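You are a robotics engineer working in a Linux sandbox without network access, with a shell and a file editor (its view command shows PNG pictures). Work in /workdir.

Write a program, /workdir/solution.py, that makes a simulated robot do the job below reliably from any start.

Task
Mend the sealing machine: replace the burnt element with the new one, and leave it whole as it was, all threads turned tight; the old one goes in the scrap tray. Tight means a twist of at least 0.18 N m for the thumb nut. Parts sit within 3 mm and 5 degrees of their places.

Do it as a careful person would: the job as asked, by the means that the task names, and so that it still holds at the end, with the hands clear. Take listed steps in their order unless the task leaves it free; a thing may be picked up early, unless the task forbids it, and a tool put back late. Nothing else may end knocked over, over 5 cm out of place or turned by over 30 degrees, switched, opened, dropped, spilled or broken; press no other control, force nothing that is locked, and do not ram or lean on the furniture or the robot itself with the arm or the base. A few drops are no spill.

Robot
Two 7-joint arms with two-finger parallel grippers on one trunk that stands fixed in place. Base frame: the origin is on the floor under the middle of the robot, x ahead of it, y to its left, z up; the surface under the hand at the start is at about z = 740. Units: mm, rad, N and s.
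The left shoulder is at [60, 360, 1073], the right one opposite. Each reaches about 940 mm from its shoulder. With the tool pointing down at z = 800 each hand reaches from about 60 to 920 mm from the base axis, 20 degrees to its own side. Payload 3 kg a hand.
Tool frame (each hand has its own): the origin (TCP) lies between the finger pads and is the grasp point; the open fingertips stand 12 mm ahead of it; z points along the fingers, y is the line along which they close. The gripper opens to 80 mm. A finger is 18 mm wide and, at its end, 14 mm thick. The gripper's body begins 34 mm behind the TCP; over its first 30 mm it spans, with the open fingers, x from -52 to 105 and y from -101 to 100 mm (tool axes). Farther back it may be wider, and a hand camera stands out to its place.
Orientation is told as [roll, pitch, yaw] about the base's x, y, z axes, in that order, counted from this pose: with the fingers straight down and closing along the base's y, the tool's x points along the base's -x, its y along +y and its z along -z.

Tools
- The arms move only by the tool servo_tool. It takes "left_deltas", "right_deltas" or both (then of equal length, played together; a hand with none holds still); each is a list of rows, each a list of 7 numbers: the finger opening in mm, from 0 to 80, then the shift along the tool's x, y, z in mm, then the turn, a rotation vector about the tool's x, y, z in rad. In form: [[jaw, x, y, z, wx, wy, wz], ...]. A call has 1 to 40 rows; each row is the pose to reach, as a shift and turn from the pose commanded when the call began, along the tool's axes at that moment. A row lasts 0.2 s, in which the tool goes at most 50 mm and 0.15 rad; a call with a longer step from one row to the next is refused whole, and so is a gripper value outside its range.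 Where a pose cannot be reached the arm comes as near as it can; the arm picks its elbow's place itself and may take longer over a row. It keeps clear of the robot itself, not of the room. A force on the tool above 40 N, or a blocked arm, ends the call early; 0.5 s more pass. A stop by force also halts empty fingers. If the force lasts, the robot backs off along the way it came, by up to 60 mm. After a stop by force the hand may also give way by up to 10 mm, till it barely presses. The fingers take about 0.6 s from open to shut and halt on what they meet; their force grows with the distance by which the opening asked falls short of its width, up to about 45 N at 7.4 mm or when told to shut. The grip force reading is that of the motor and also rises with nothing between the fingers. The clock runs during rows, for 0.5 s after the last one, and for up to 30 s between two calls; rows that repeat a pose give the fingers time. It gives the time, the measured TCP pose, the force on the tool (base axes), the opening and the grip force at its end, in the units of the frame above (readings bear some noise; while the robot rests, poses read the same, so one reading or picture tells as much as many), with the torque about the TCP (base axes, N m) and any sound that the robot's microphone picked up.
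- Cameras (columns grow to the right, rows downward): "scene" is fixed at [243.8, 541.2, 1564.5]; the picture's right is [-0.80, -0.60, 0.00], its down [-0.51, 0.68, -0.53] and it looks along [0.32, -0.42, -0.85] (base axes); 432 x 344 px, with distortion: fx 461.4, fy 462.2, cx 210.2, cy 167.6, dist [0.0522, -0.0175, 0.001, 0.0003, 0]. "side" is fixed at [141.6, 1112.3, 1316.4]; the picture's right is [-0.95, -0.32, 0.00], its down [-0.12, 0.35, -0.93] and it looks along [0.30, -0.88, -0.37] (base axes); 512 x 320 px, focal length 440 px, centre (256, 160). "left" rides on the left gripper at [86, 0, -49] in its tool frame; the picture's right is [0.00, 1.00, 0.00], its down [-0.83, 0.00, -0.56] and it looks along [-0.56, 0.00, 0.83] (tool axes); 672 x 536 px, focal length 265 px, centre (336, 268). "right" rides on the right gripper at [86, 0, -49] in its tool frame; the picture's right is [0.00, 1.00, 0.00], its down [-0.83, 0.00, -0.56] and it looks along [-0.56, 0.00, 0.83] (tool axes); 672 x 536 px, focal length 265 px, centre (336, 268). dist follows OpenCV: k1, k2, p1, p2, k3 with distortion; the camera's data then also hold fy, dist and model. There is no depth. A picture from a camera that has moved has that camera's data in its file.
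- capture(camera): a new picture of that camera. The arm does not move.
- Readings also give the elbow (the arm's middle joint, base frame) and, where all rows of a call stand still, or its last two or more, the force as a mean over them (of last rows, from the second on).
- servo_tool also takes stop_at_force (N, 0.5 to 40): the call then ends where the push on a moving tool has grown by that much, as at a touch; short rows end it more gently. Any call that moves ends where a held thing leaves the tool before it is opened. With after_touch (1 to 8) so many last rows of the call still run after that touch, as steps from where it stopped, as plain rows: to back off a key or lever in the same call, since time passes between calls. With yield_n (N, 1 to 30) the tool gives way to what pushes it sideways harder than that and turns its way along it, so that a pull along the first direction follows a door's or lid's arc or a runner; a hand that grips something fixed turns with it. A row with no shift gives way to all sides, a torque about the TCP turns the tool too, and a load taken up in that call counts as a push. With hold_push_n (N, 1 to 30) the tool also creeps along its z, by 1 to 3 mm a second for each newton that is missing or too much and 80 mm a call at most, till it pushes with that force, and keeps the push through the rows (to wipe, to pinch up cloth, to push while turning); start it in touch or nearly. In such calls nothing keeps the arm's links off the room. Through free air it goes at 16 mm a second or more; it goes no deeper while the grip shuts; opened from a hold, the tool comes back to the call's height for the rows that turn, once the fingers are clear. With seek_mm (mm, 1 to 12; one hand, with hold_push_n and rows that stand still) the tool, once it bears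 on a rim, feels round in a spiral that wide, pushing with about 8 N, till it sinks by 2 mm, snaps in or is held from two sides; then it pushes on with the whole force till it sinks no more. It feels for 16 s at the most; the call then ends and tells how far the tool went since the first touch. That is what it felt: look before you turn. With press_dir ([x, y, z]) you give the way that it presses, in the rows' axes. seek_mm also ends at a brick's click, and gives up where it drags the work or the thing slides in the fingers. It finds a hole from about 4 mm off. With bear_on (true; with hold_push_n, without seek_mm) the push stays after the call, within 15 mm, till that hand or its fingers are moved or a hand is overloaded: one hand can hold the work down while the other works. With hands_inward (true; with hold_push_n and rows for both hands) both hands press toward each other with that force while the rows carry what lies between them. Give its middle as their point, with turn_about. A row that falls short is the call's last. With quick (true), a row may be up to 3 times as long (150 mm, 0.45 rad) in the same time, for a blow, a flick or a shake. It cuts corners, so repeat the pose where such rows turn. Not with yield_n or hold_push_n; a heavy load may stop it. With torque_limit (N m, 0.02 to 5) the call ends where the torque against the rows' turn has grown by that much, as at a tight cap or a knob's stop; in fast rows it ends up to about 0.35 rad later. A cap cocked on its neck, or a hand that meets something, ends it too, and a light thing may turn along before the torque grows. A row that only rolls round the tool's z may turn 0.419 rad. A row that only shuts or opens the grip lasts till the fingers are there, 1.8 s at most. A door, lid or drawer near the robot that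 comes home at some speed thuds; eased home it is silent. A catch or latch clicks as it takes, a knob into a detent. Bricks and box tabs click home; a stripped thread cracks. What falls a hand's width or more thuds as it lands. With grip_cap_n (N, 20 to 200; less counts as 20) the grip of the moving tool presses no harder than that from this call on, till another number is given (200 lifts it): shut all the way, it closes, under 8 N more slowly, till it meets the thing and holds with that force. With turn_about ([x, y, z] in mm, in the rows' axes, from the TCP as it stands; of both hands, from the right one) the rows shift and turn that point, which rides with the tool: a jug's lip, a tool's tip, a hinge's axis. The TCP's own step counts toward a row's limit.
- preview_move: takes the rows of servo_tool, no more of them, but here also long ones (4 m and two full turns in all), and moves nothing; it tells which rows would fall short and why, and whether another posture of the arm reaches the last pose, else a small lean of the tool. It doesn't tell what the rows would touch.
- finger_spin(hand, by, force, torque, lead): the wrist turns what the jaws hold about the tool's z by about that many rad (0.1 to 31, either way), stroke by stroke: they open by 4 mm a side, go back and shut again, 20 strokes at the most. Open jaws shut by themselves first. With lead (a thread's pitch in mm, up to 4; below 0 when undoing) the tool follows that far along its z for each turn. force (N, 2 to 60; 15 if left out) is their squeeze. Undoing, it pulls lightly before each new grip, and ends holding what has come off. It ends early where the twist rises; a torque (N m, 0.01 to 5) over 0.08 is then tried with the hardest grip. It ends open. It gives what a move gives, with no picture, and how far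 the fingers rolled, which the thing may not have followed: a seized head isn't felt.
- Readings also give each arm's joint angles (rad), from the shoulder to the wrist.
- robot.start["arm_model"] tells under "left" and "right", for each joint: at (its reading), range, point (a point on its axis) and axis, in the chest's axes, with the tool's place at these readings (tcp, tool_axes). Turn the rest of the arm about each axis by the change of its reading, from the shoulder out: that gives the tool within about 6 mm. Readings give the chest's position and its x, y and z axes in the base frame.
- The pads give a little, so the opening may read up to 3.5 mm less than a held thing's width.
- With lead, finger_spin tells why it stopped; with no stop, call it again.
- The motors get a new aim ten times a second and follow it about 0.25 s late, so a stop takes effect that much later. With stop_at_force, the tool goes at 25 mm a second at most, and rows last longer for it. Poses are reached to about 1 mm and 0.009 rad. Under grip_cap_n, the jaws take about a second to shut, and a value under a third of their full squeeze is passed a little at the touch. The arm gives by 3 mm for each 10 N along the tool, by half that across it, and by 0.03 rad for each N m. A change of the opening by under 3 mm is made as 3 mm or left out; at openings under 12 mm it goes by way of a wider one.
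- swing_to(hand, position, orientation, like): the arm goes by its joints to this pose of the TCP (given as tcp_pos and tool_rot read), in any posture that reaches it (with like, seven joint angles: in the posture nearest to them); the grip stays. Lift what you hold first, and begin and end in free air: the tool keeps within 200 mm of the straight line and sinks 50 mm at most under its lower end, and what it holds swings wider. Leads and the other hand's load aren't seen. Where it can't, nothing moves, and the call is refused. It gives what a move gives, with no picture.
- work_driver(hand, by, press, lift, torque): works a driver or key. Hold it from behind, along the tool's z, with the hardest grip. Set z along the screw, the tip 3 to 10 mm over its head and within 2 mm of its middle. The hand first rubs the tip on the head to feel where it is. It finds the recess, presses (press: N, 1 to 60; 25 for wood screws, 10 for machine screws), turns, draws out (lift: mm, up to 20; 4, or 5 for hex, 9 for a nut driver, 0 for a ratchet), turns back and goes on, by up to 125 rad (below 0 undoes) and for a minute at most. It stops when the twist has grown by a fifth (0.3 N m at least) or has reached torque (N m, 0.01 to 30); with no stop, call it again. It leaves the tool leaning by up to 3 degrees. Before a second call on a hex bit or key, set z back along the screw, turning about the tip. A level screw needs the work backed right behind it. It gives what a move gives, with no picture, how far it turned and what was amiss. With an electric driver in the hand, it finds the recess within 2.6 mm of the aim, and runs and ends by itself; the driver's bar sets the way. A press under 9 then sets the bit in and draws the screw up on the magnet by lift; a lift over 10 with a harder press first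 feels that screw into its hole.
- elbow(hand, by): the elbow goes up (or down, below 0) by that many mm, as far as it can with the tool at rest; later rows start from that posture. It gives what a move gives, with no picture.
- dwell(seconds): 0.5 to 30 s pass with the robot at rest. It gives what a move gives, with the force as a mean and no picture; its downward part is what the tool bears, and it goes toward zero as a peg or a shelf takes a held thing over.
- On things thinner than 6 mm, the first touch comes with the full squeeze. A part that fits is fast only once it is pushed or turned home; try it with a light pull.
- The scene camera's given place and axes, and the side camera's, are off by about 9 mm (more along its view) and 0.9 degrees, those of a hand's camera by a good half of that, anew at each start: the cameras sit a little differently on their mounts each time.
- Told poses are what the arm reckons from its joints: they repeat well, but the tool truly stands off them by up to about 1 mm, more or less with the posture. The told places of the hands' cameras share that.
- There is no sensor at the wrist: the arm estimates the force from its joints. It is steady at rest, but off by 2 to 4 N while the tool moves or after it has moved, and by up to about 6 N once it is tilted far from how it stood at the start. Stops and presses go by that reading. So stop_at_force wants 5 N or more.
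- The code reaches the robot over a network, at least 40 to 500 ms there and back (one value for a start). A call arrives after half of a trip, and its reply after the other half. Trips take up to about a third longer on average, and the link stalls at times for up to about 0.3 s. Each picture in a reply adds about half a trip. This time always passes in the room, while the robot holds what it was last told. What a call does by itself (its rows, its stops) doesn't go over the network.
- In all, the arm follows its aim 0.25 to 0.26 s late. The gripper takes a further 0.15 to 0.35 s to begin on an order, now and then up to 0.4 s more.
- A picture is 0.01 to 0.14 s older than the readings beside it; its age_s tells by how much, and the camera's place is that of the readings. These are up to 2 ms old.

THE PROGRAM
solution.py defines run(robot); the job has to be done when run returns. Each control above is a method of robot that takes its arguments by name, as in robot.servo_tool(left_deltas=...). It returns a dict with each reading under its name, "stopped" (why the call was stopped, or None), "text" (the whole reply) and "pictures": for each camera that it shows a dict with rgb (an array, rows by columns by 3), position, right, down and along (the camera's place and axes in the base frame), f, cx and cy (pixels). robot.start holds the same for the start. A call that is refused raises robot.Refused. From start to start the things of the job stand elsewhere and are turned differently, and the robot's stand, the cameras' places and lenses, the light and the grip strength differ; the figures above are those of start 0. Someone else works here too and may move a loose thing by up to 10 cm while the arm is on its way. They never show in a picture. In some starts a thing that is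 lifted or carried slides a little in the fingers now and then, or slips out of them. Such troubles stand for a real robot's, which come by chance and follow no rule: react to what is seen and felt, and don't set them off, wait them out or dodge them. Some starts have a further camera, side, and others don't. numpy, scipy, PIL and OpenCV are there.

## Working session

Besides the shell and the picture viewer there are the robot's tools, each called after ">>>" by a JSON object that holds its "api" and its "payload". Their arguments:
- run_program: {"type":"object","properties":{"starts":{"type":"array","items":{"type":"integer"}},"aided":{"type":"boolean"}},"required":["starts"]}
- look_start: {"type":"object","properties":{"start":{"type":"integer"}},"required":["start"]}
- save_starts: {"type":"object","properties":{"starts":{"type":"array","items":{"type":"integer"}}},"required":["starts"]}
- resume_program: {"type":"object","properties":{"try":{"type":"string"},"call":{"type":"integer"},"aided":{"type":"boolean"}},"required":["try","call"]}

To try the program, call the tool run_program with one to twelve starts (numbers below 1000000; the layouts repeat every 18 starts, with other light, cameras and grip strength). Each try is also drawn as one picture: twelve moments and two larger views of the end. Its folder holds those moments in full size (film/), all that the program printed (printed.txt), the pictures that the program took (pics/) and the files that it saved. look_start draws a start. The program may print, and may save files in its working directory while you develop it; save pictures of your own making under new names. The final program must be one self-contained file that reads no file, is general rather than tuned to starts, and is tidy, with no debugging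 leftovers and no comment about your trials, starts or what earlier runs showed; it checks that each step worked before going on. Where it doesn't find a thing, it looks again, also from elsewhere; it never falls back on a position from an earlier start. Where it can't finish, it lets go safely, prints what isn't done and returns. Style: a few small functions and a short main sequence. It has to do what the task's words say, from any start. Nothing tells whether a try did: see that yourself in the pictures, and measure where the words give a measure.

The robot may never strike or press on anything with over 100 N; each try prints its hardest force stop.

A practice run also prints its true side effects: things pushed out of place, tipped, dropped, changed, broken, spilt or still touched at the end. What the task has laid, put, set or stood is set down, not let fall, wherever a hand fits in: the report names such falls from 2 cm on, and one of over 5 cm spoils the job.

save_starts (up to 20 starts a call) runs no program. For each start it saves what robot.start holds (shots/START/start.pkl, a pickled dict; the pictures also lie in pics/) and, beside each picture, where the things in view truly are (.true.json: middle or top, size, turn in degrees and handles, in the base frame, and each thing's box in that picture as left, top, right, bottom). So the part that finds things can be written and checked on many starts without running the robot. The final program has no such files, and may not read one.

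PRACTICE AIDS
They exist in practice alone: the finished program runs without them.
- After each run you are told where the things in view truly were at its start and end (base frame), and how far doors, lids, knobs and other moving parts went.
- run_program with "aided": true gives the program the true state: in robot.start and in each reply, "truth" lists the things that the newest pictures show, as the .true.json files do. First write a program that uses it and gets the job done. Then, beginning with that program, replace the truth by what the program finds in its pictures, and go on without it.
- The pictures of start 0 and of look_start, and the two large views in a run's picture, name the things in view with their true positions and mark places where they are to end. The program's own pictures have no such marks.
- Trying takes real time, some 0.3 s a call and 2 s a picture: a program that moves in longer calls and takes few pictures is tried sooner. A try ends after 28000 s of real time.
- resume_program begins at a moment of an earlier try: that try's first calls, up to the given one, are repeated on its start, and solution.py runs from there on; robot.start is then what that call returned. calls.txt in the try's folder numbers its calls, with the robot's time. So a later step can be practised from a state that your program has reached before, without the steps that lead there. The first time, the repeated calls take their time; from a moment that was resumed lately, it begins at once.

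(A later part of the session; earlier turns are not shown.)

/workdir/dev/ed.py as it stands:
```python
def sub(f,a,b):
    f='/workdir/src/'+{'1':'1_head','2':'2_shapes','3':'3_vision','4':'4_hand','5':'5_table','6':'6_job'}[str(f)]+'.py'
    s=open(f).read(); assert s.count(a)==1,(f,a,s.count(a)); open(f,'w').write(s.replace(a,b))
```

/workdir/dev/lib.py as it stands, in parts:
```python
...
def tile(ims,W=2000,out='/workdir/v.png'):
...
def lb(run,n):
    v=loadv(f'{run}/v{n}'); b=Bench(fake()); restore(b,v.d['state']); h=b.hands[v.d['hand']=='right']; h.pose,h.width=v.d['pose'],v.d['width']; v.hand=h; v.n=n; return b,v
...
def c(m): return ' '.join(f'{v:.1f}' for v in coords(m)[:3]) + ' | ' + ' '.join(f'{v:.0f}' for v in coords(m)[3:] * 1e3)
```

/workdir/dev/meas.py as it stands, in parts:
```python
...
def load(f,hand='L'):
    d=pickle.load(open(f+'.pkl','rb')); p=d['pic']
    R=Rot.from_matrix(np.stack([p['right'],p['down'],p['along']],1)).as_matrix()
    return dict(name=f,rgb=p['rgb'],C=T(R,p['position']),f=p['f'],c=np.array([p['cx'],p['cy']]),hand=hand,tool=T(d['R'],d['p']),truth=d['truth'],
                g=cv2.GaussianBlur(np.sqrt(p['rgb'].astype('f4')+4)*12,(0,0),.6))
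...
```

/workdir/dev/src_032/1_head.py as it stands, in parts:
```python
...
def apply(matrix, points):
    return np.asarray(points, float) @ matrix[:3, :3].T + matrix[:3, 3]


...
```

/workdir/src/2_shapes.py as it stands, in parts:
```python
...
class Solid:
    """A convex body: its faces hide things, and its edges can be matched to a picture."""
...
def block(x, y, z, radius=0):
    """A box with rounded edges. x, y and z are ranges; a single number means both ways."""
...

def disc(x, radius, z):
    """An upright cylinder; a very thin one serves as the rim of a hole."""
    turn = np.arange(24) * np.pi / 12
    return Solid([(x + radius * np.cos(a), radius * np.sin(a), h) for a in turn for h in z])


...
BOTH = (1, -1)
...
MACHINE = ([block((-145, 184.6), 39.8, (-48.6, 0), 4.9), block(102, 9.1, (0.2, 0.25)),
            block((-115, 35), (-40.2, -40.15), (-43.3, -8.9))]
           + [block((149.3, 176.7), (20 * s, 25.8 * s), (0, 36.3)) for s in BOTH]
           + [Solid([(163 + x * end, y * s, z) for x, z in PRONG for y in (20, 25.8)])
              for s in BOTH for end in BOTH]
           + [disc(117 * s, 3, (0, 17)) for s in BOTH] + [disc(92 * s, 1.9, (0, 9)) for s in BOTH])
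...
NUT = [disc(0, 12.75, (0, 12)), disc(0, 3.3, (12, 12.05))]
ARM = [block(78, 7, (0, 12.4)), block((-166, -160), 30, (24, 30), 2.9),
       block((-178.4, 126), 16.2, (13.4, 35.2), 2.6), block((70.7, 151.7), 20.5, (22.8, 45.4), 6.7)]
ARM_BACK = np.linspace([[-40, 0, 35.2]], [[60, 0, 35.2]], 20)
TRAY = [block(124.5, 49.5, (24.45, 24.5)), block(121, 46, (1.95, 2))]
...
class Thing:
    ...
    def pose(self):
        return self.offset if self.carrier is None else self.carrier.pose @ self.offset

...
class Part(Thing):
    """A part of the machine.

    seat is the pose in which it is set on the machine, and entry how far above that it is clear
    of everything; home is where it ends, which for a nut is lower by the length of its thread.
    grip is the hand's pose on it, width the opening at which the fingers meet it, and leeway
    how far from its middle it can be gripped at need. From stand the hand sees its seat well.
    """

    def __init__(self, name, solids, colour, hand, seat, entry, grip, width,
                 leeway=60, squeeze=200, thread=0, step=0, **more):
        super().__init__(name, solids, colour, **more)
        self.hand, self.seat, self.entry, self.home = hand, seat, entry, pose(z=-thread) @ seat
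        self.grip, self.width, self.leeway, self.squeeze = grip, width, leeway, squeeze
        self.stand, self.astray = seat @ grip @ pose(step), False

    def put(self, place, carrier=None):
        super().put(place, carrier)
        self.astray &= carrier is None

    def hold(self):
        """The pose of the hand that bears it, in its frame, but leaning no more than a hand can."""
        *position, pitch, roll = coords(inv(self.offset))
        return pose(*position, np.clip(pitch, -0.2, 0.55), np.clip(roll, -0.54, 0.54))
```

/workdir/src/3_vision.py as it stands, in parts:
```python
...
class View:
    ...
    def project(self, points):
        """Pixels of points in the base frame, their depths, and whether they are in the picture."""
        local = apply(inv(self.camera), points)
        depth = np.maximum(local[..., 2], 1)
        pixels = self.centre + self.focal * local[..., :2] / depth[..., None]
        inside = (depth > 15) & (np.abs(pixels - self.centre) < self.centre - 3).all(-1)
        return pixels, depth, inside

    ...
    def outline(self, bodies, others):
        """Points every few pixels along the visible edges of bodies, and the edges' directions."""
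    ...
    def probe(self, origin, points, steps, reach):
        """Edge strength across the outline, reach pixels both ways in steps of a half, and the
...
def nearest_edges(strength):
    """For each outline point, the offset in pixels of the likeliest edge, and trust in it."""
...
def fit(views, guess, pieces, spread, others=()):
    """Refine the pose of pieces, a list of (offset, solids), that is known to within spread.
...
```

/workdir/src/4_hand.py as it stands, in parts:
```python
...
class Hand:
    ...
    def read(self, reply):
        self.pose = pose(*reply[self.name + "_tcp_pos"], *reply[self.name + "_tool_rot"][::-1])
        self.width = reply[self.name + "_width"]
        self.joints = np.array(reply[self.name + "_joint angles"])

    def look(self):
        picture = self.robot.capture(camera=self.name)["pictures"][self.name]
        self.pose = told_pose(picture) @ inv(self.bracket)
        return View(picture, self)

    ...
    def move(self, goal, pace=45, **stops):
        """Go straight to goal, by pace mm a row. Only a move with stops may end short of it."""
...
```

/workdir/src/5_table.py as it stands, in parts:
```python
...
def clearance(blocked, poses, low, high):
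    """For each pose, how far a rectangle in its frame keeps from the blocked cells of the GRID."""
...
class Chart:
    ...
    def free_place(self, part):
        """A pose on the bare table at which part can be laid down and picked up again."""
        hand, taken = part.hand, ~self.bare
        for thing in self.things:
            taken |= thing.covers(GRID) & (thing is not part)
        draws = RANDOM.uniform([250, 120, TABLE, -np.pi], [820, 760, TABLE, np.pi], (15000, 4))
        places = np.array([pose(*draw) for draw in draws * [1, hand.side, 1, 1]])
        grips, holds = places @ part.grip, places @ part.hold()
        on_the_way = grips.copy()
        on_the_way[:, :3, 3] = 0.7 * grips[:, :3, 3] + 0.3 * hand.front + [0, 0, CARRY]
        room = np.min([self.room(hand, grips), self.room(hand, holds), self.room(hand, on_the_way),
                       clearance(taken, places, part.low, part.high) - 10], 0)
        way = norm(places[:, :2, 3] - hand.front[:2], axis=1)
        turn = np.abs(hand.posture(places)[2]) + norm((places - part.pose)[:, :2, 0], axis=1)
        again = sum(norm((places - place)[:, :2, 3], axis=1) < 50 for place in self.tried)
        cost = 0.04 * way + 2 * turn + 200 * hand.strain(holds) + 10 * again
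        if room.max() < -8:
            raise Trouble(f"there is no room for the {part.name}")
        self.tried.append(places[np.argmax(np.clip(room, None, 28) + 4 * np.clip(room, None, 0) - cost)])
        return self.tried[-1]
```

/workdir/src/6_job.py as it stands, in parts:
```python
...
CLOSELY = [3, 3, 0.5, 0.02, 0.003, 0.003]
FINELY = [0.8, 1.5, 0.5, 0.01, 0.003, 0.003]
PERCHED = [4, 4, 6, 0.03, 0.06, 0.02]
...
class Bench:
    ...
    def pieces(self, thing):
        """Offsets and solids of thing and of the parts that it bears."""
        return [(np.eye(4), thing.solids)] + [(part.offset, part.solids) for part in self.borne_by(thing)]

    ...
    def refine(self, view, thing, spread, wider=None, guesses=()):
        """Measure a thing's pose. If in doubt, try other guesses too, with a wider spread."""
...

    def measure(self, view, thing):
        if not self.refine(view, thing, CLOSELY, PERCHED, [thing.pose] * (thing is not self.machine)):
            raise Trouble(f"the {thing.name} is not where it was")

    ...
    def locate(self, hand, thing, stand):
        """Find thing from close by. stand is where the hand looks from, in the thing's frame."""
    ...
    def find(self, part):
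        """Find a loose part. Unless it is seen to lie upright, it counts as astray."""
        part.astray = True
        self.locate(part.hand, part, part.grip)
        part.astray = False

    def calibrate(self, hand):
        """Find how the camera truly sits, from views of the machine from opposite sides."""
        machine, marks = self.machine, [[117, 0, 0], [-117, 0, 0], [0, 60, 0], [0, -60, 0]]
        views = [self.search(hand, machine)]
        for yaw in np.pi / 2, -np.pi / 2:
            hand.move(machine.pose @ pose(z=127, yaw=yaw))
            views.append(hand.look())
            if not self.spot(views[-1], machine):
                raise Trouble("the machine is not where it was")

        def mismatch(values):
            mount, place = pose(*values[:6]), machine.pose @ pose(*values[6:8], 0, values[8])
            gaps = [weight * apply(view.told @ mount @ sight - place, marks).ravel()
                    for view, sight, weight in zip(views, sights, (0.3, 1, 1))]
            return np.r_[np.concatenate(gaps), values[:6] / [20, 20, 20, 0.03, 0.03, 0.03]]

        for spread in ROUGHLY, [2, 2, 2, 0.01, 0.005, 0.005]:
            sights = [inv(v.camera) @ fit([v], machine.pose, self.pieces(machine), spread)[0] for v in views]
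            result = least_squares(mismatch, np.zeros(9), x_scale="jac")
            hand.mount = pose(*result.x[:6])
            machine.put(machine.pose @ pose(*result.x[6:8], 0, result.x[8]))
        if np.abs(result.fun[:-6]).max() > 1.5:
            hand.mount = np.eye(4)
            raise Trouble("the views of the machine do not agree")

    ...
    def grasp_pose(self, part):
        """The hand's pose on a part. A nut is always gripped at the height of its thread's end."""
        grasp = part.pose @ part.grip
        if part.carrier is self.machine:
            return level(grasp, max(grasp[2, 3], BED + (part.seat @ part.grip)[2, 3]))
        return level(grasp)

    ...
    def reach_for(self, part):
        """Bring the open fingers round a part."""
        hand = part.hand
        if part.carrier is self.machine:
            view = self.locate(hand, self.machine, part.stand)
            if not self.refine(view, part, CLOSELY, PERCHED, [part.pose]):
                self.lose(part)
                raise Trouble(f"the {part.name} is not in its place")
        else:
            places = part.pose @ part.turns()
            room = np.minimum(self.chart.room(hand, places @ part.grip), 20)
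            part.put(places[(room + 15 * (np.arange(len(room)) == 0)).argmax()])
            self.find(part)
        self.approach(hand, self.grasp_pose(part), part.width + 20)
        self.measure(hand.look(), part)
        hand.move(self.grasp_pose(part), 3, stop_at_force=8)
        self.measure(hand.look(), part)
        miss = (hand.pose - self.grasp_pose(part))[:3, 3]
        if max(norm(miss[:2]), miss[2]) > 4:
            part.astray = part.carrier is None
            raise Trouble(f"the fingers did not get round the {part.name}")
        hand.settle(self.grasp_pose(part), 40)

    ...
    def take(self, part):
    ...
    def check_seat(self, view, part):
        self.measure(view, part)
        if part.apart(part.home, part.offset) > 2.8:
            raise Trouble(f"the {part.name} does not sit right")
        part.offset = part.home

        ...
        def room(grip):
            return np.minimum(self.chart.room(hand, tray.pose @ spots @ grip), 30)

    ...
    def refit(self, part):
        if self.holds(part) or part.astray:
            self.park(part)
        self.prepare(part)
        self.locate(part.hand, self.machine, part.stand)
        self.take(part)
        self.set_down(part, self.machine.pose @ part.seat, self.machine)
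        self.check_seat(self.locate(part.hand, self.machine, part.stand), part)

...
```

View /workdir/v.png

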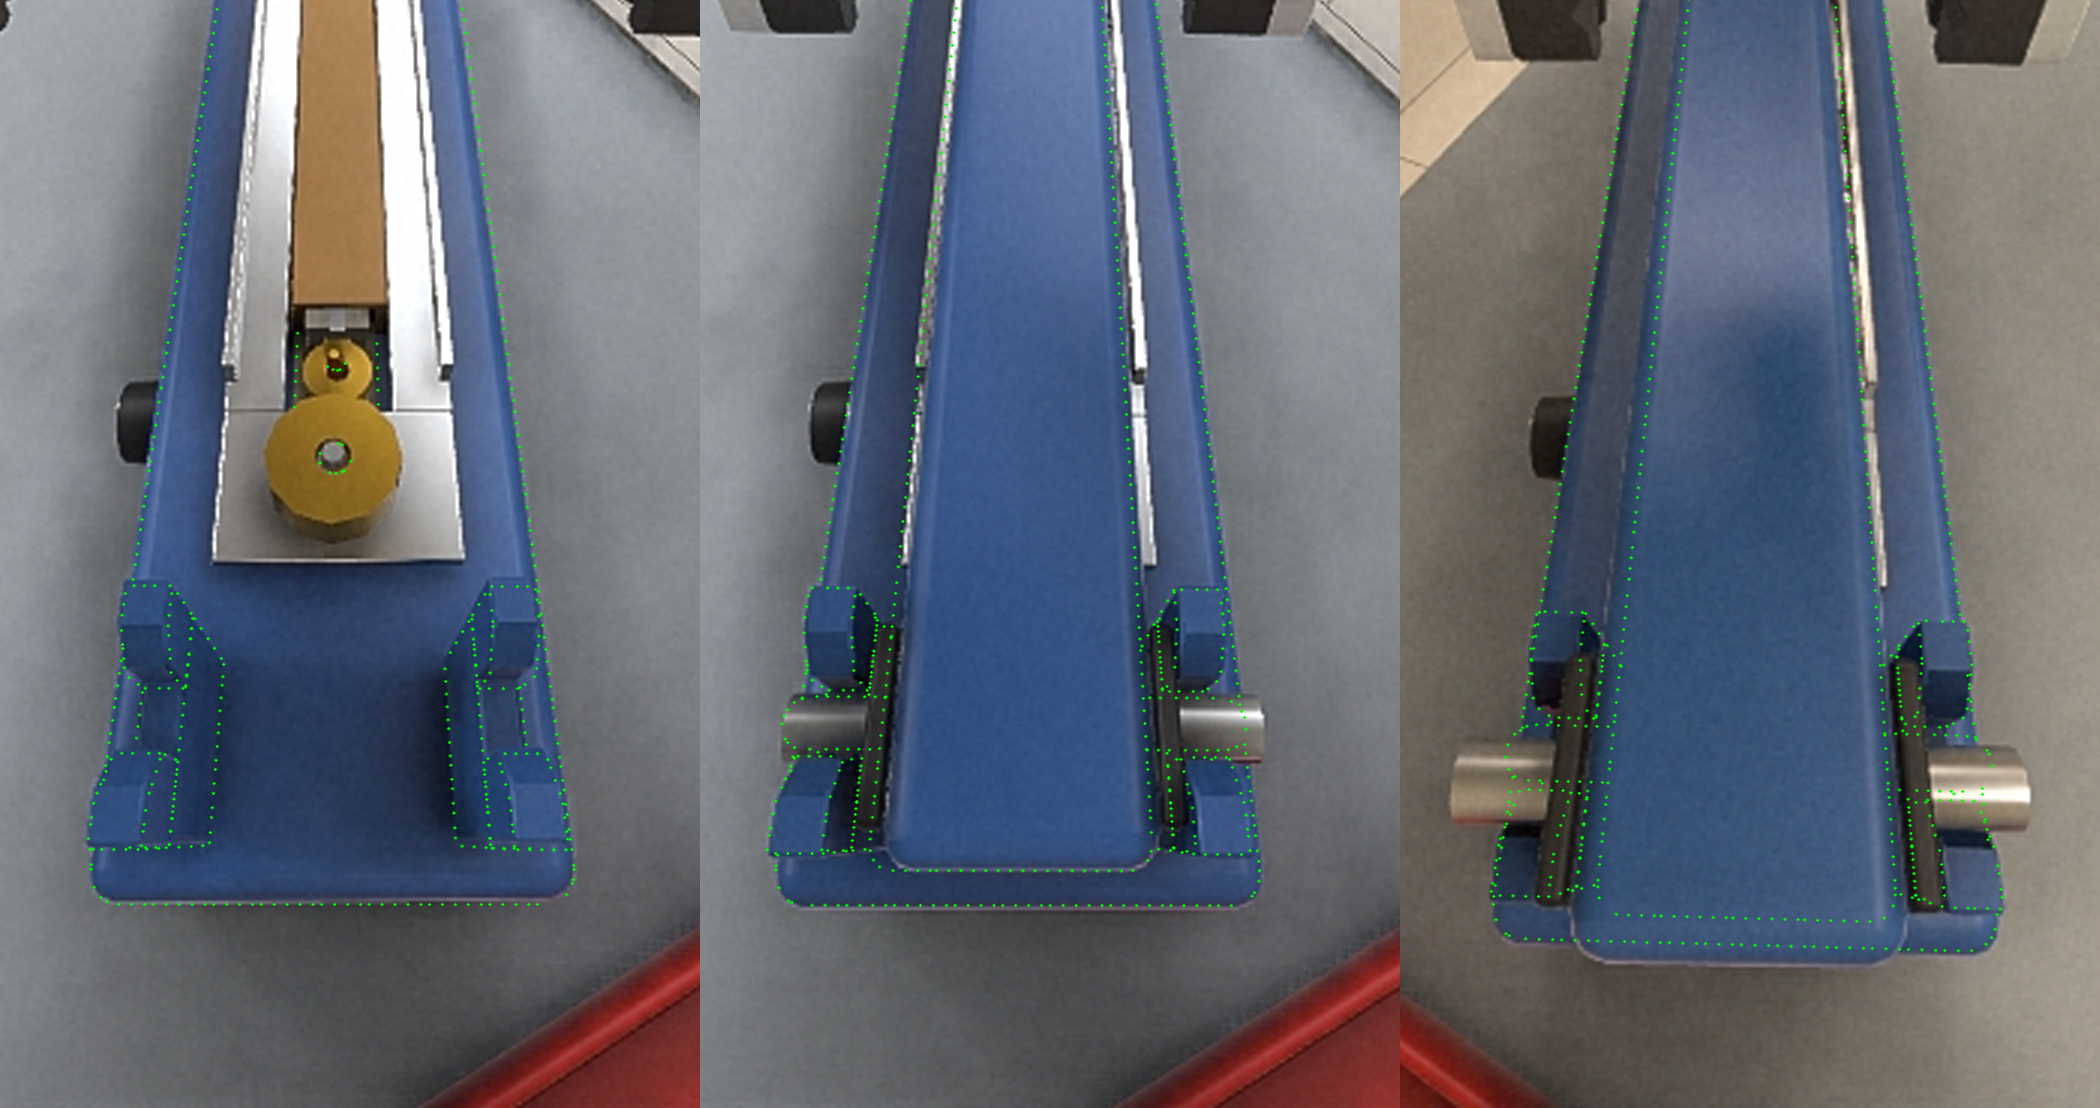

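```bash
cd /workdir; for s in 34 35 36 37 38 39 40 41 42 43; do echo "== $s"; awk '/== park press arm/{f=1} /== set_down/{if(f)exit} f' runs/034_start$s/log.txt | grep "FIT.*\(machine s1\|press arm\)" | awk '{print $2,$3,$(NF-17),$(NF-15),$(NF-14),$(NF-13),$(NF-11),$(NF-10),"d",$(NF-6),$(NF-5),$(NF-4)}' | tail -4; done 2>&1 | head -60; cat > /tmp/a.py <<'E'
exec(open('/workdir/dev/lib.py').read())
ims=[]
for run,n in [('034_start36',k) for k in range(1,14)]:
    b,v=lb(run,n); print(n,v.d['hand'],c(v.hand.pose))
E
python3 /tmp/a.py
```

```text
== 34
v12 press s3 at 644.9 12.5 | 732 d 0.0 0.1 0.0
v12 press s4 at 645.0 12.6 | 732 d 0.1 0.1 -0.3
v13 press s3 at 645.8 12.6 | 732 d 0.8 -0.6 -0.3
v14 press s3 at 646.1 12.8 | 730 d 0.3 -0.0 0.4
== 35
v12 press s3 at 478.0 6.6 | 1379 d -3.1 -0.6 0.2
v12 press s4 at 478.8 6.8 | 1383 d -2.7 -1.3 4.6
v13 press s3 at 477.9 6.9 | 1381 d 0.3 0.2 -0.2
v14 press s3 at 477.4 6.9 | 1383 d -0.1 0.6 0.5
== 36
v12 press s3 at 573.4 30.6 | 1108 d -1.9 -0.5 0.0
v12 press s4 at 574.1 32.7 | 1106 d 0.3 -0.2 -1.8
v13 press s3 at 573.5 31.2 | 1108 d 0.6 0.2 0.3
v14 press s3 at 573.2 32.0 | 1106 d 0.6 0.7 -0.5
== 37
v12 press s3 at 463.4 -61.5 | 2008 d -2.6 0.3 0.1
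v12 press s4 at 463.6 -61.5 | 2008 d -2.6 0.2 1.0
v13 press s3 at 464.5 -59.8 | 2011 d 1.1 -1.7 0.1
v14 press s3 at 464.5 -59.6 | 2010 d 0.2 -0.1 -0.7
== 38
v12 machine s1 at 586.9 50.9 | -2124 d 0.0 0.0 -0.0
v12 press s3 at 586.5 50.3 | 1018 d -0.8 0.0 0.0
v13 press s3 at 586.8 49.4 | 1019 d -0.5 -0.8 0.2
v14 press s3 at 586.0 50.1 | 1018 d 0.2 1.0 -0.5
== 39
v12 press s3 at 610.2 22.3 | 1411 d 0.1 -0.8 0.1
v12 press s4 at 609.2 19.7 | 1418 d -2.7 -0.2 4.6
v13 press s3 at 609.4 23.4 | 1414 d 1.0 1.0 -0.3
v14 press s3 at 609.1 23.8 | 1417 d 0.3 0.4 -0.5
== 40
v12 machine s1 at 666.7 64.9 | -2320 d 0.0 -0.0 0.0
v12 press s3 at 666.2 64.4 | 821 d -0.7 -0.1 -0.1
v13 press s3 at 666.5 64.9 | 822 d 0.6 0.1 -0.4
v14 press s3 at 666.3 64.6 | 822 d -0.4 -0.1 0.0
== 41
v12 press s4 at 423.8 113.5 | 1452 d 0.4 0.8 -5.3
v13 press s3 at 425.2 115.3 | 1441 d 1.5 -0.4 -0.0
v13 press s4 at 425.1 112.3 | 1442 d -1.5 -0.7 4.5
v14 press s3 at 425.2 114.4 | 1440 d -0.9 -0.1 -0.4
== 42
v12 press s3 at 596.4 5.9 | 1236 d 0.2 -0.2 0.0
v12 press s4 at 596.3 6.4 | 1233 d 0.6 0.0 -1.9
v13 press s3 at 596.1 5.5 | 1232 d -0.5 0.1 0.2
v14 press s3 at 596.5 5.4 | 1236 d 0.0 -0.3 -0.7
== 43
v12 press s3 at 562.1 31.1 | 1139 d 0.2 -0.2 0.0
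v12 press s4 at 561.0 27.7 | 1142 d -3.3 -0.7 3.3
v13 press s3 at 561.7 30.4 | 1138 d -0.8 0.1 0.4
v14 press s3 at 560.2 31.1 | 1139 d 0.0 1.6 0.5
1 left 386.0 339.6 1109.6 | 0 2 2
2 left 385.7 119.9 1110.1 | -2 1 -0
3 left 572.6 29.7 924.5 | -471 -1 1
4 left 570.7 32.8 925.4 | 2666 -5 -1
5 left 386.4 340.0 1110.3 | 3 -4 1
6 right 386.2 -340.4 1110.1 | 2 0 2
7 right 386.1 -119.7 1109.6 | -2 2 -6
8 right 568.0 35.4 926.5 | -470 2 8
9 right 571.4 36.8 925.1 | 2673 -3 4
10 right 385.6 -339.6 1110.0 | -1 -2 -0
11 right 385.7 -339.6 1110.0 | -0 -2 -0
12 right 534.0 -43.8 900.4 | 1108 -6 -1
13 right 570.0 25.3 873.9 | 1107 -1 3
```

```bash
cd /workdir; cat > /tmp/a.py <<'E'
exec(open('/workdir/dev/lib.py').read())
ARM2=[block(78, 7, (0, 12.4)), block((-167, -159), 30, (23.3, 31.3), 3.9),
       block((-178.4, 126), 16.2, (13.4, 35.2), 2.6), block((70.7, 151.7), 20.5, (22.8, 45.4), 6.7)]+[block((-175,-151),(16.2*s,19*s),(15,36)) for s in BOTH]
ims=[]
def crop(v,bodies,others,centre,w,h,z):
    p=v.project(centre)[0]; pts=v.project(v.outline(bodies,others)[0])[0]
    lo=np.clip(p-[w/2,h/2],0,[672-w,536-h]).astype(int)
    im=cv2.resize(v.rgb[lo[1]:lo[1]+h,lo[0]:lo[0]+w,::-1],None,fx=z,fy=z,interpolation=cv2.INTER_CUBIC)
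    im=np.clip((im/255.)**.7*255,0,255).astype('u1')
    for q in (pts-lo+.5)*z-.5: cv2.circle(im,(int(q[0]*16),int(q[1]*16)),20,(0,255,0),-1,cv2.LINE_AA,4)
    return im[::-1,::-1]
b,v=lb('034_start36',13); M=b.machine.pose
ims.append(crop(lb('034_start36',12)[1],[(M@b.arm.seat,ARM2)],[(M,MACHINE)],apply(M,[163,0,40]),200,140,5))
for run,n in [('034_start36',8),('034_start36',9),('034_start38',8)]:
    b,v=lb(run,13); w=lb(run,n)[1]; w.hand=v.hand; M=b.machine.pose
    M=fit([w],M,b.pieces(b.machine),[2,2,2,.01,.005,.005])[0]
    ims.append(crop(w,[(M@b.arm.seat,ARM2)],[(M,MACHINE)],apply(M,[163,0,40]),125,88,8))
tile(ims,W=2000)
E
python3 /tmp/a.py
```

```text
(no output)
```

View /workdir/v.png

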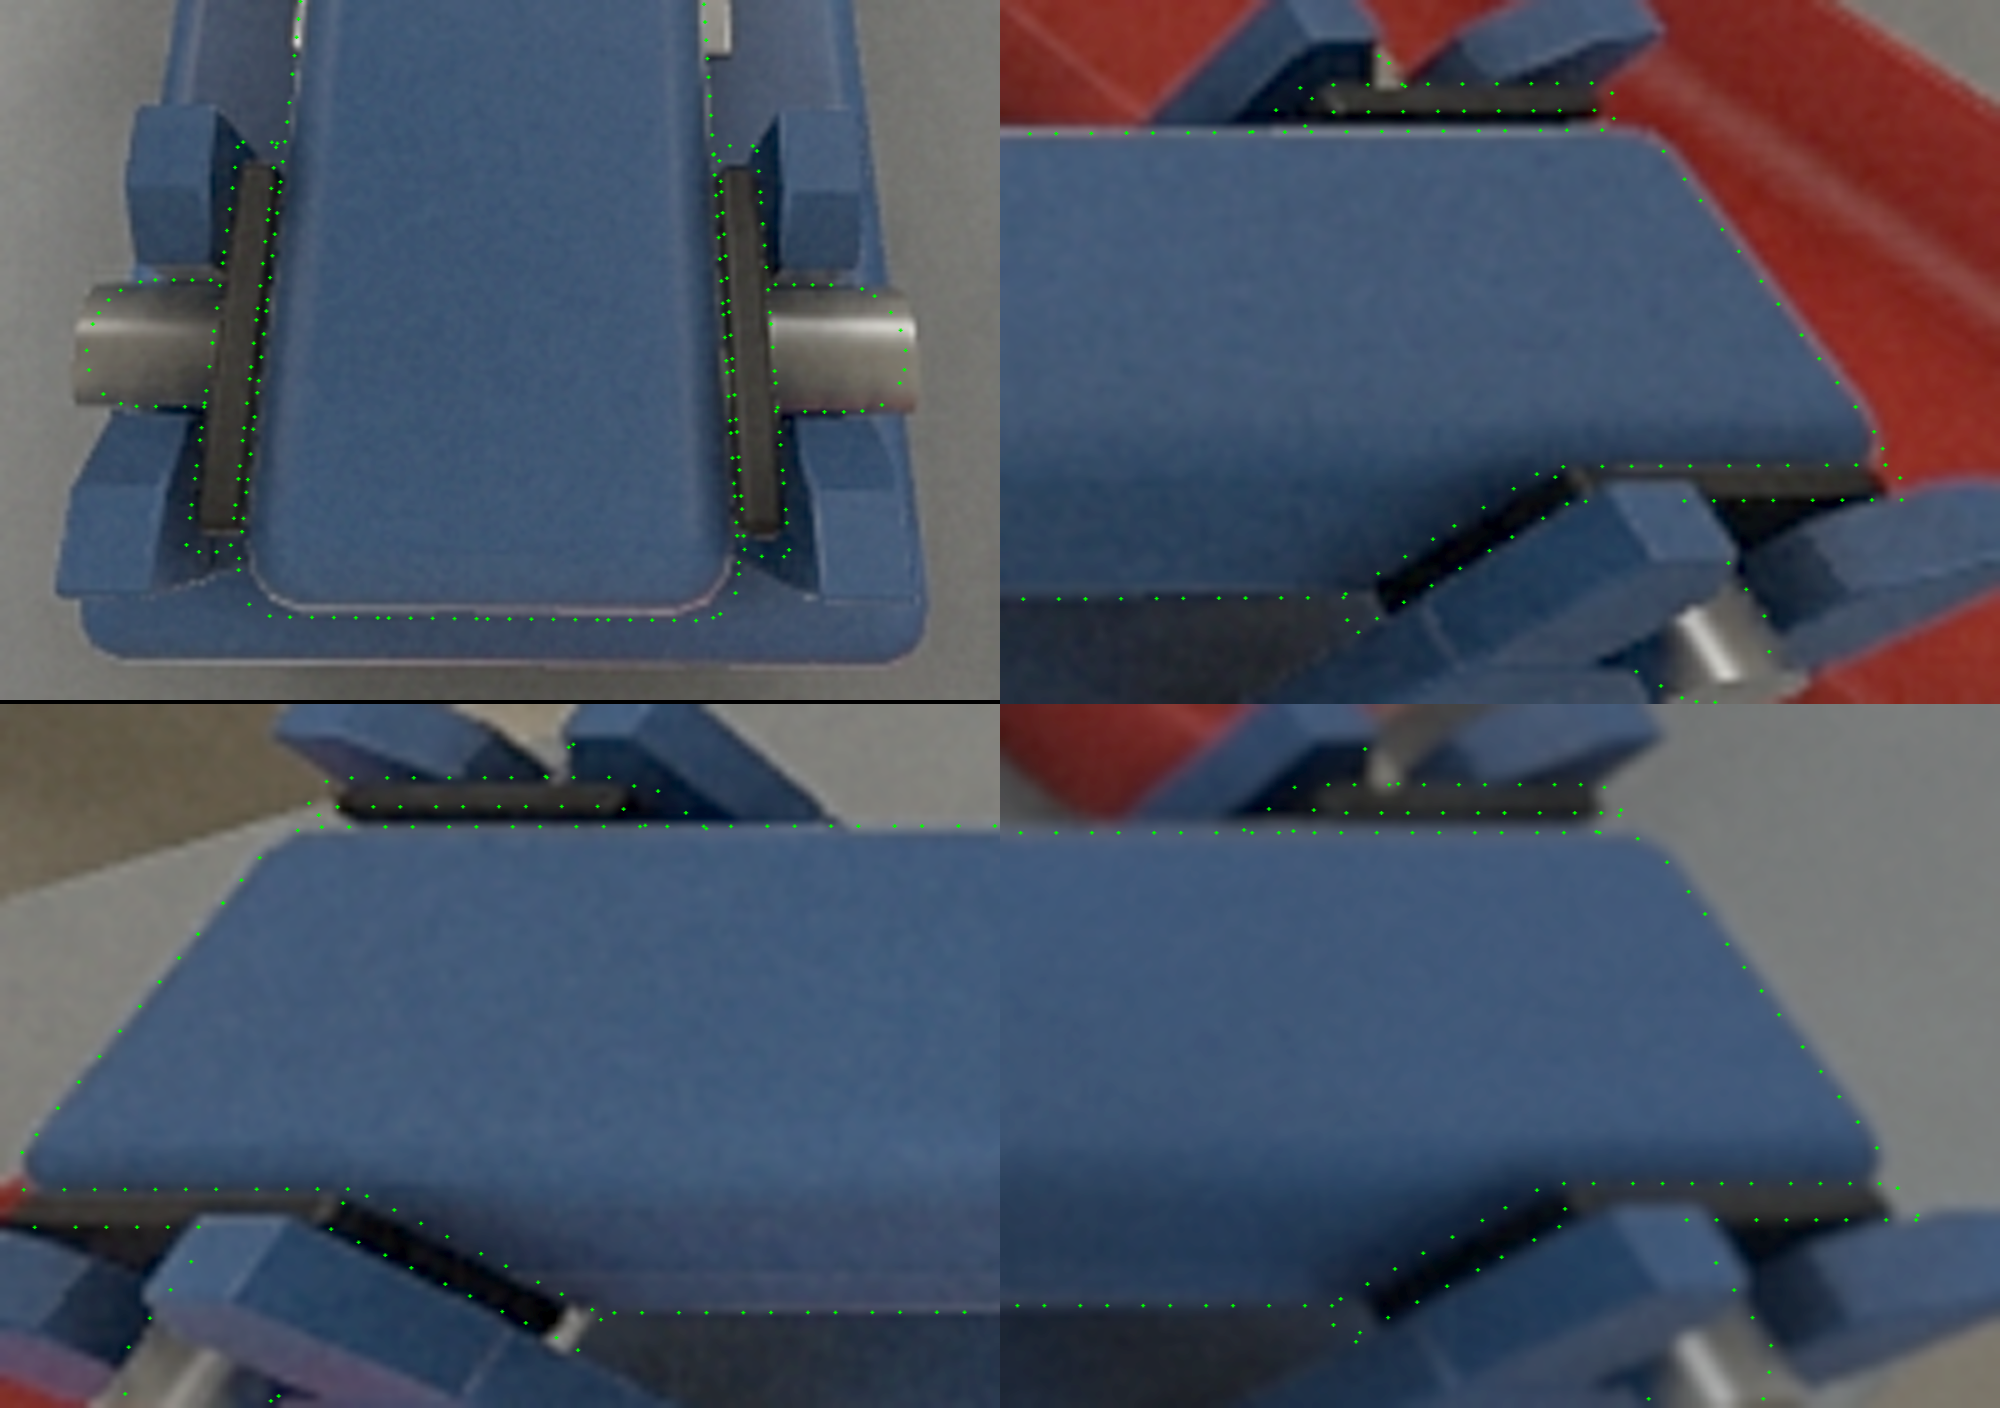

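```bash
cd /workdir; cat > /tmp/a.py <<'E'
import os; os.environ['OMP_NUM_THREADS']='1'; os.environ['OPENBLAS_NUM_THREADS']='1'
exec(open('/workdir/dev/lib.py').read())
def pin(r,z,l): return Solid([(-163+r*np.cos(a),y,z+r*np.sin(a)) for a in np.arange(24)*np.pi/12 for y in (-l,l)])
P0=dict(r=4,pz=27.3,pl=30.5,px=11,py=18.8,pt=36,pb=15,rear=-178,k0=70.7,k1=151.7,ky=20.5,kt=45.4,kb=22.8,kr=6.7,by=16.2,bt=35.2,bb=13.4,br=2.6)
def model(p): return [block(78,7,(0,12.4)),pin(p['r'],p['pz'],p['pl']),block((p['rear'],126),p['by'],(p['bb'],p['bt']),p['br']),block((p['k0'],p['k1']),p['ky'],(p['kb'],p['kt']),p['kr'])]+[block((-163-p['px'],-163+p['px']),(p['by']*s,p['py']*s),(p['pb'],p['pt'])) for s in BOTH]
data=[]
for s in range(34,44):
    run=f'034_start{s}'; b,v=lb(run,13); b.arm.offset=b.arm.seat; b.arm.solids=model(P0)
    for n in (3,4,8,9,12):
        w=lb(run,n)[1]; w.hand=b.hands[n>5]
        M,q=fit([w],b.machine.pose,b.pieces(b.machine),[2,2,2,.01,.005,.005])
        data.append((w,M,[(M@o,s_) for o,s_ in b.pieces(b.machine) if s_ is not b.arm.solids],q))
print(np.array([d[3] for d in data]).reshape(-1,5))
seat=b.arm.seat
def score(p):
    A=model(p); t=0
    for w,M,oth,q in data:
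        pts,st=w.outline([(M@seat,A)],oth); s_,_=w.probe(M@seat,pts,st,4); o,tr_=nearest_edges(s_)
        t+=(tr_*np.exp(-(o/.8)**2)).sum()-.45*len(o)
    return t/len(data)
p=dict(P0)
for k in p:
    ds=np.array([-1.5,-.8,-.4,0,.4,.8,1.5]); sc=np.array([score({**p,k:p[k]+d}) for d in ds]); print(k,p[k],sc-sc[3],flush=True)
E
timeout 560 python3 /tmp/a.py
```

```text
[[0.66 0.6  0.7  0.66 0.71]
 [0.62 0.57 0.65 0.62 0.65]
 [0.73 0.74 0.7  0.72 0.65]
 [0.61 0.59 0.68 0.65 0.7 ]
 [0.65 0.59 0.62 0.59 0.58]
 [0.67 0.65 0.66 0.66 0.69]
 [0.7  0.66 0.71 0.71 0.72]
 [0.73 0.73 0.71 0.67 0.64]
 [0.69 0.69 0.69 0.67 0.7 ]
 [0.66 0.66 0.73 0.7  0.71]]
r 4 [-1.86 -1.87 -0.91  0.   -2.76 -3.93 -5.05]
pz 27.3 [-1.46 -0.11  1.18  0.   -1.82 -2.13 -2.52]
pl 30.5 [-2.41 -0.46  2.65  0.   -2.52 -3.35 -2.67]
px 11 [ -5.83  -1.89   0.28   0.    -2.99  -7.89 -13.67]
py 18.8 [-13.71 -10.17  -3.92   0.    -7.09  -9.07  -5.73]
pt 36 [-5.74 -3.58 -1.1   0.   -0.71 -2.8  -7.3 ]
pb 15 [-0.82 -0.15  0.13  0.   -0.21 -0.15  0.04]
rear -178 [-1.67  1.42  0.99  0.   -1.28 -3.78 -5.04]
k0 70.7 [-2.33 -0.78 -0.22  0.   -0.69 -2.17 -3.35]
k1 151.7 [-12.57  -9.72  -4.49   0.    -2.63  -8.1  -13.78]
ky 20.5 [-55.39 -42.4  -15.82   0.   -19.97 -42.96 -49.87]
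kt 45.4 [-30.71 -24.74 -11.03   0.    -9.44 -24.59 -33.1 ]
kb 22.8 [-16.96  -8.4   -2.92   0.    -1.29  -6.04 -16.48]
kr 6.7 [-49.36 -22.24  -6.18   0.    -6.57 -20.75 -45.16]
by 16.2 [-147.33  -94.87  -28.66    0.    -45.67 -100.9  -129.76]
bt 35.2 [-49.45 -15.62   0.91   0.   -15.87 -36.81 -61.4 ]
bb 13.4 [-39.23 -14.97  -3.61   0.    -7.29 -21.45 -48.77]
br 2.6 [-74.11 -34.15 -12.59   0.    -0.97 -16.41 -64.01]
```

```bash
cd /workdir; cat > /tmp/e.py <<'E'
exec(open('/workdir/dev/ed.py').read())
sub(2,'''def disc(x, radius, z):
    """An upright cylinder; a very thin one serves as the rim of a hole."""
    turn = np.arange(24) * np.pi / 12
    return Solid([(x + radius * np.cos(a), radius * np.sin(a), h) for a in turn for h in z])
''','''def disc(x, radius, z, place=pose()):
    """A cylinder that is upright in the frame place; a very thin one serves as the rim of a hole."""
    turn = np.arange(24) * np.pi / 12
    return Solid(apply(place, [(x + radius * np.cos(a), radius * np.sin(a), h) for a in turn for h in z]))
''')
sub(2,'''ARM = [block(78, 7, (0, 12.4)), block((-166, -160), 30, (24, 30), 2.9),
       block((-178.4, 126), 16.2, (13.4, 35.2), 2.6), block((70.7, 151.7), 20.5, (22.8, 45.4), 6.7)]
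''','''ARM = ([block(78, 7, (0, 12.4)), disc(-163, 3.95, (-30, 30), pose(z=27, roll=np.pi / 2)),
        block((-178.4, 126), 16.2, (13.4, 35.1), 2.7), block((70.7, 151.7), 20.5, (22.8, 45.4), 6.7)]
       + [block((-173.8, -152.2), (16.2 * s, 18.8 * s), (15, 36)) for s in BOTH])
''')
E
python3 /tmp/e.py; cat > /tmp/a.py <<'E'
import re,pickle,glob,numpy as np
np.set_printoptions(suppress=True,precision=1,linewidth=170)
for f in sorted(glob.glob('/workdir/runs/03[24]_*/log.txt')+glob.glob('/workdir/runs/02[346]_*/log.txt')):
    L=open(f).read(); i=L.find('== refit press arm')
    if i<0: continue
    L=L[i:]; L=L[:L.find('== set_down')]; out=[]; last={}
    for m in re.finditer(r'FIT v(\d+) (machine|press arm) s[13] q(\S+) at (\S+) (\S+) (\S+) \| (\S+)',L): last[(int(m[1]),m[2])]=list(map(float,m.groups()[2:]))
    for (n,name),(q,x,y,z,yaw) in last.items():
        d=pickle.load(open(f.replace('log.txt',f'v{n}.pkl'),'rb')); 
        t=[t for t in d['truth'] or [] if t['name']==('press arm' if name!='machine' else 'sealing machine') and 'centre' in t]
        if not t: continue
        u=np.array([np.cos(yaw/1e3),np.sin(yaw/1e3)]); e=(np.array([x,y])-t[0]['centre'][:2])@u
        out.append(f"{name[0]}{e-13.3 if name!='machine' else -(e+19.75):+.1f}")
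    print(f.split('/')[-2],*out)
E
python3 /tmp/a.py
```

```text
023_start0 m-1.8 p-0.7 p-0.6
023_start10 m+1.2 p+0.5 p+31.8 m+1.0 p-502.0 p-501.0 p-514.4 p+516.1 p+519.2 p+519.2 p-521.0 p-520.1
023_start12 m-0.2 p+1.2 p+0.9
023_start4 m+1.8 p+2.8 p+2.1
023_start9 m+0.4 p-0.2 p+0.2
024_start13 m+0.3 p+0.3 p+0.7
024_start14 m+0.6 p+2.8 p+3.0
024_start16 m+1.9 p+0.7 p+64.2 m+1.8 p+64.1 p+1.6 p+1.9
024_start17 m+0.6 p+0.2 p-0.0
024_start27 m-0.4 p+0.5 p+0.2
026_start20 m+2.3 p+1.0 p+1.1
026_start21 m-0.4 p+0.9 p+1.1 p+1.2
026_start26 m-0.8 p-1.2 p-1.3
032_start23 m+2.5 p+2.5 p+4.0 p+4.6
032_start25 m+0.2 p+0.7 p+1.7 p+1.3
032_start28 m-0.2 p-0.3 p+0.5 p+0.5
032_start30 m-0.7 p-0.6 p+0.2 p-0.1
034_start34 m+0.4 p+1.8 p+2.9 p+2.9
034_start35 m-1.4 p-3.6 p-3.5 p-3.4
034_start36 m-0.5 p-0.5 p+0.5 p+0.6
034_start37 m+1.0 p+2.0 p+3.6 p+3.6 p+1.8
034_start38 m-0.8 m-71.5 m-0.7 m-69.5 m-0.7 m-71.6 m-0.7 m-53.9 m-0.6 p-0.5 p+30.3 m-0.7 p+30.5 p+29.7 p+9.1 p+76.5 p+76.6 p+76.7
034_start39 m+1.5 p+0.5 p+1.9 p+1.7
034_start40 m+0.2 p+0.8 p+1.9 p+1.7
034_start41 m-0.0 p+1.8 p+3.1 p+3.2
034_start42 m+0.9 p-0.1 p+0.8 p+0.8
034_start43 m+1.3 p+1.4 p+2.3 p+2.1
```

```bash
cd /workdir; cat > /tmp/a.py <<'E'
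import re,pickle,glob,numpy as np
exec(open('/workdir/dev/lib.py').read())
for f in sorted(glob.glob('/workdir/runs/03[24]_*/log.txt')):
    L=open(f).read(); hands=dict(re.findall(r'LOOK v(\d+) c\d+ (\w)',L)); last={}
    for m in re.finditer(r'FIT v(\d+) machine s[13] q(\S+) at (\S+) (\S+) (\S+) \| (\S+)',L):
        if 11<int(m[1])<55: last[m[1]]=int(m[6])
    d=pickle.load(open(f.replace('log.txt','v12.pkl'),'rb')); t=[t for t in d['truth'] if t['name']=='sealing machine'][0]
    ms=[(np.array(h[2])@np.array(h[0])@inv(np.array(h[2]))) for h in d['state']['hands']]
    print(f.split('/')[-2],round(np.radians(t['yaw'])*1e3),*[hands[n]+str(y-round(np.radians(t['yaw'])*1e3)) for n,y in last.items()],' | ',c(ms[0]),' ; ',c(ms[1]))
E
python3 /tmp/a.py
```

```text
032_start22 -2321 r6 r6 l2 l0 l0 r4  |  4.4 1.8 0.5 | 6 -0 2  ;  9.4 -3.4 -1.2 | -1 -8 -4
032_start23 -1710 r7 r7 l8 l8 l9 r8  |  5.2 -3.3 -6.7 | 6 -7 6  ;  -4.1 1.3 -1.3 | 6 -7 -2
032_start25 -2007 r-3 r-2 l1 l6 l7 r4  |  0.4 -2.7 -4.0 | -1 -2 -6  ;  -0.1 1.2 -4.8 | -4 -1 -11
032_start28 -1780 r9 r9 l2 l3 l3 r2  |  0.6 7.0 -0.3 | 9 -3 2  ;  -4.0 -2.0 9.4 | 1 -1 3
032_start29 -1763 r6 r6  |  5.4 -2.8 -2.1 | 1 -5 -10  ;  1.2 4.1 -7.5 | 9 -7 0
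032_start30 -1972 r8 r8 l11 l10 l9 r9  |  -2.5 -0.8 6.6 | 9 2 -6  ;  -2.7 -1.4 -0.8 | 5 -5 -3
034_start34 -2409 r-1 r-1 l-1 l-3 l-3 r-2  |  -0.9 1.5 5.7 | -0 -2 -6  ;  -4.4 1.6 -1.4 | -2 3 -8
034_start35 -1763 r2 r3 l-2 l0 l1 r-2  |  1.7 -3.3 -7.0 | 3 2 -5  ;  -2.2 -0.3 -0.5 | 10 4 1
034_start36 -2025 r-10 r-9 l-5 l-8 l-8 r-10  |  0.5 2.2 -10.1 | 11 -3 0  ;  1.7 -3.5 3.0 | 7 -10 -1
034_start37 -1152 r20 r21 l-1 l0 l1 r23  |  -2.3 4.3 2.9 | 1 -7 -3  ;  -0.2 2.4 2.9 | 19 -2 -6
034_start38 -2129 r5 r6 l-3 l-4 l-3 r1  |  0.2 -0.7 -2.3 | -4 6 -3  ;  4.4 1.0 3.8 | 5 3 1
034_start39 -1728 r1 r1 l-2 l-2 l-1 r-4  |  -1.2 1.2 -2.3 | -8 12 12  ;  -2.2 -2.3 -0.4 | 2 1 -4
034_start40 -2321 r1 r2 l0 l0 l0 r0  |  -3.1 -1.4 1.3 | 6 -5 0  ;  2.9 -0.9 -6.4 | 0 -8 -5
034_start41 -1710 r8 r8 l7 l6 l6 r6  |  -3.1 1.5 0.7 | 3 -2 16  ;  6.5 13.8 -1.3 | 7 -6 5
034_start42 -1902 r-4 r-4 l-15 l-15 l-14 r-11  |  -6.7 4.7 8.1 | 6 8 3  ;  -5.6 -1.3 7.5 | 15 0 -1
034_start43 -2007 r2 r2 l-6 l-5 l-4 r-1  |  -2.6 1.0 2.8 | 6 3 2  ;  -4.8 -3.2 3.7 | -0 7 -7
```

```bash
cd /workdir; cat > /tmp/e.py <<'E'
exec(open('/workdir/dev/ed.py').read())
sub(6,'''        for yaw in np.pi / 2, -np.pi / 2:
            hand.move(machine.pose @ pose(z=127, yaw=yaw))
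''','''        for x, yaw in (-120 * hand.side, np.pi / 2), (0, np.pi / 2), (0, -np.pi / 2):
            hand.move(machine.pose @ pose(x, 0, 127, yaw))
''')
sub(6,'''(0.3, 1, 1))]''','''(0.3, 1, 1, 1))]''')
sub(2,'''From stand the hand sees its seat well.''','''From the pose stand the hand sees it best.''')
sub(2,'''seat @ grip @ pose(step), False''','''grip @ pose(step), False''')
sub(6,'''        self.locate(part.hand, part, part.grip)
''','''        self.locate(part.hand, part, part.stand)
''')
sub(6,'''            view = self.locate(hand, self.machine, part.stand)
''','''            view = self.find_seat(part)
''')
sub(6,'''        self.locate(part.hand, self.machine, part.stand)
        self.take(part)
''','''        self.find_seat(part)
        self.take(part)
''')
sub(6,'''self.check_seat(self.locate(part.hand, self.machine, part.stand), part)''','''self.check_seat(self.find_seat(part), part)''')
sub(6,'''    def calibrate(self, hand):''','''    def find_seat(self, part):
        return self.locate(part.hand, self.machine, part.seat @ part.stand)

    def calibrate(self, hand):''')
sub(6,'''            room = np.minimum(self.chart.room(hand, places @ part.grip), 20)
''','''            room = np.minimum(self.chart.room(hand, places @ part.stand), 20)
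''')
sub(6,'''    def measure(self, view, thing):
        if not self.refine(view, thing, CLOSELY, PERCHED,''','''    def measure(self, view, thing, spread=CLOSELY):
        if not self.refine(view, thing, spread, PERCHED,''')
sub(6,'''        """Bring the open fingers round a part."""
        hand = part.hand
''','''        """Bring the open fingers round a part. From close by, the press arm's hinge is out of sight."""
        hand, spread = part.hand, ACROSS if part is self.arm else CLOSELY
''')
sub(6,'''        self.measure(hand.look(), part)
        hand.move(self.grasp_pose(part), 3, stop_at_force=8)
        self.measure(hand.look(), part)
''','''        self.measure(hand.look(), part, spread)
        hand.move(self.grasp_pose(part), 3, stop_at_force=8)
        self.measure(hand.look(), part, spread)
''')
sub(6,'''FINELY = [''','''ACROSS = [0.1, 3, 0.5, 0.02, 0.003, 0.003]
FINELY = [''')
sub(5,'''        room = np.min([self.room(hand, grips), self.room(hand, holds), self.room(hand, on_the_way),
                       clearance(taken, places, part.low, part.high) - 10], 0)
''','''        room = np.min([self.room(hand, poses) for poses in (grips, holds, on_the_way, places @ part.stand)]
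                      + [clearance(taken, places, part.low, part.high) - 10], 0)
''')
E
python3 /tmp/e.py; for s in 35 39 41 43; do echo "== $s"; grep -B7 -m1 "TROUBLE.*not where" runs/034_start$s/log.txt | cut -c1-150; done
```

```text
== 35
   FIT v72 clamp frame s3 q0.67 at 450.9 606.0 739.8 | -1290 -1 -0  d 0.1 0.5 -0.0 | -0 -0 -0
   FIT v72 clamp frame s3 q0.67 at 450.9 606.0 739.8 | -1290 -2 -0  d -0.0 0.0 -0.0 | 0 -0 -0
  c341 t821 l n3  [443.0, 633.6, 879.6] [-1.292, -0.003, 0.0] w 68.0 F [-0.3, -1.0, 2.7] Tz -0.11 j3 -0.017 ey 428 
  c342 t823 l n5  [442.9, 633.1, 822.2] [-1.29, 0.003, -0.005] w 68.0 F [-0.3, 0.1, 3.1] Tz -0.04 j3 -0.024 ey 453 
LOOK v73 c343 left 443.6 632.6 822.4 | -1291 4 -4
   FIT v73 clamp frame s3 q0.02 at 448.3 605.3 739.8 | -1316 -2 -0  d -0.1 -2.7 0.0 | -26 -0 0
   FIT v73 clamp frame s4 q0.02 at 448.6 605.5 742.4 | -1316 -13 3  d -0.1 -2.4 2.6 | -25 -11 3
!! TROUBLE take the clamp frame is not where it was
== 39
  c300 t783 l n5  [466.9, 167.7, 821.9] [-2.454, 0.0, 0.0] w 40.5 F [0.6, 1.1, -0.3] Tz -0.02 j3 0.075 ey 301 
LOOK v65 c301 left 466.5 168.3 822.0 | -2454 -1 -2
   FIT v65 tape cover s3 q0.83 at 467.5 168.6 739.7 | -2458 -0 1  d -0.6 -0.0 -0.0 | -0 -0 0
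  c302 t789 l n25 {'stop_at_force': 8} [468.3, 167.7, 765.5] [-2.454, 0.0, 0.004] w 40.5 F [-0.1, 0.6, 0.5] Tz 0.02 j3 0.051 ey 283 X stopped in row 2
LOOK v66 c303 left 468.3 168.2 765.4 | -2455 -0 1
   FIT v66 tape cover s3 q0.02 at 470.4 165.2 739.7 | -2459 -0 1  d -0.0 4.5 -0.0 | -1 0 -0
   FIT v66 tape cover s4 q0.02 at 471.0 164.1 749.3 | -2452 -54 1  d 0.2 5.7 9.5 | 5 -54 1
!! TROUBLE take the tape cover is not where it was
== 41
  c328 t850 l n5  [366.4, 517.6, 821.6] [0.37, 0.002, -0.004] w 41.0 F [-1.3, -0.6, -1.1] Tz 0.05 j3 -0.021 ey 402 
LOOK v65 c329 left 366.2 517.6 821.6 | 371 2 -2
   FIT v65 tape cover s3 q0.81 at 366.2 517.3 740.2 | 370 -0 -0  d -0.2 0.3 0.1 | 0 -0 -0
  c330 t857 l n24 {'stop_at_force': 8} [366.8, 517.1, 756.7] [0.37, 0.002, -0.004] w 41.0 F [-0.1, 0.2, -0.8] Tz 0.08 j3 0.009 ey 439 
LOOK v66 c331 left 366.9 517.2 756.8 | 371 3 -3
   FIT v66 tape cover s3 q0.01 at 365.7 518.4 740.2 | 369 -0 -1  d -0.0 1.2 -0.0 | -1 0 -0
   FIT v66 tape cover s4 q0.01 at 366.3 522.2 748.6 | 378 -57 -2  d 1.9 4.5 8.4 | 8 -56 -1
!! TROUBLE take the tape cover is not where it was
== 43
  c350 t895 l n5  [445.4, 556.1, 822.1] [-1.185, 0.005, -0.005] w 67.9 F [-1.1, 0.4, 1.1] Tz 0.0 j3 -0.293 ey 404 
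LOOK v73 c351 left 445.3 556.3 822.5 | -1186 5 -4
   FIT v73 clamp frame s3 q0.78 at 455.6 529.9 740.1 | -1188 -3 0  d -0.4 -0.2 0.1 | 1 -1 -0
  c352 t902 l n25 {'stop_at_force': 8} [445.3, 554.9, 754.0] [-1.192, 0.0, 0.002] w 67.9 F [-0.3, 0.5, 0.4] Tz 0.17 j3 -0.122 ey 427 
LOOK v74 c353 left 445.4 554.8 754.4 | -1192 -1 2
   FIT v74 clamp frame s3 q0.06 at 452.1 530.8 739.9 | -1189 -3 -0  d -2.2 -2.8 -0.2 | -1 -0 -0
   FIT v74 clamp frame s4 q0.09 at 454.3 525.3 740.0 | -1186 7 1  d 3.7 -2.9 -0.0 | 2 10 1
!! TROUBLE take the clamp frame is not where it was
```

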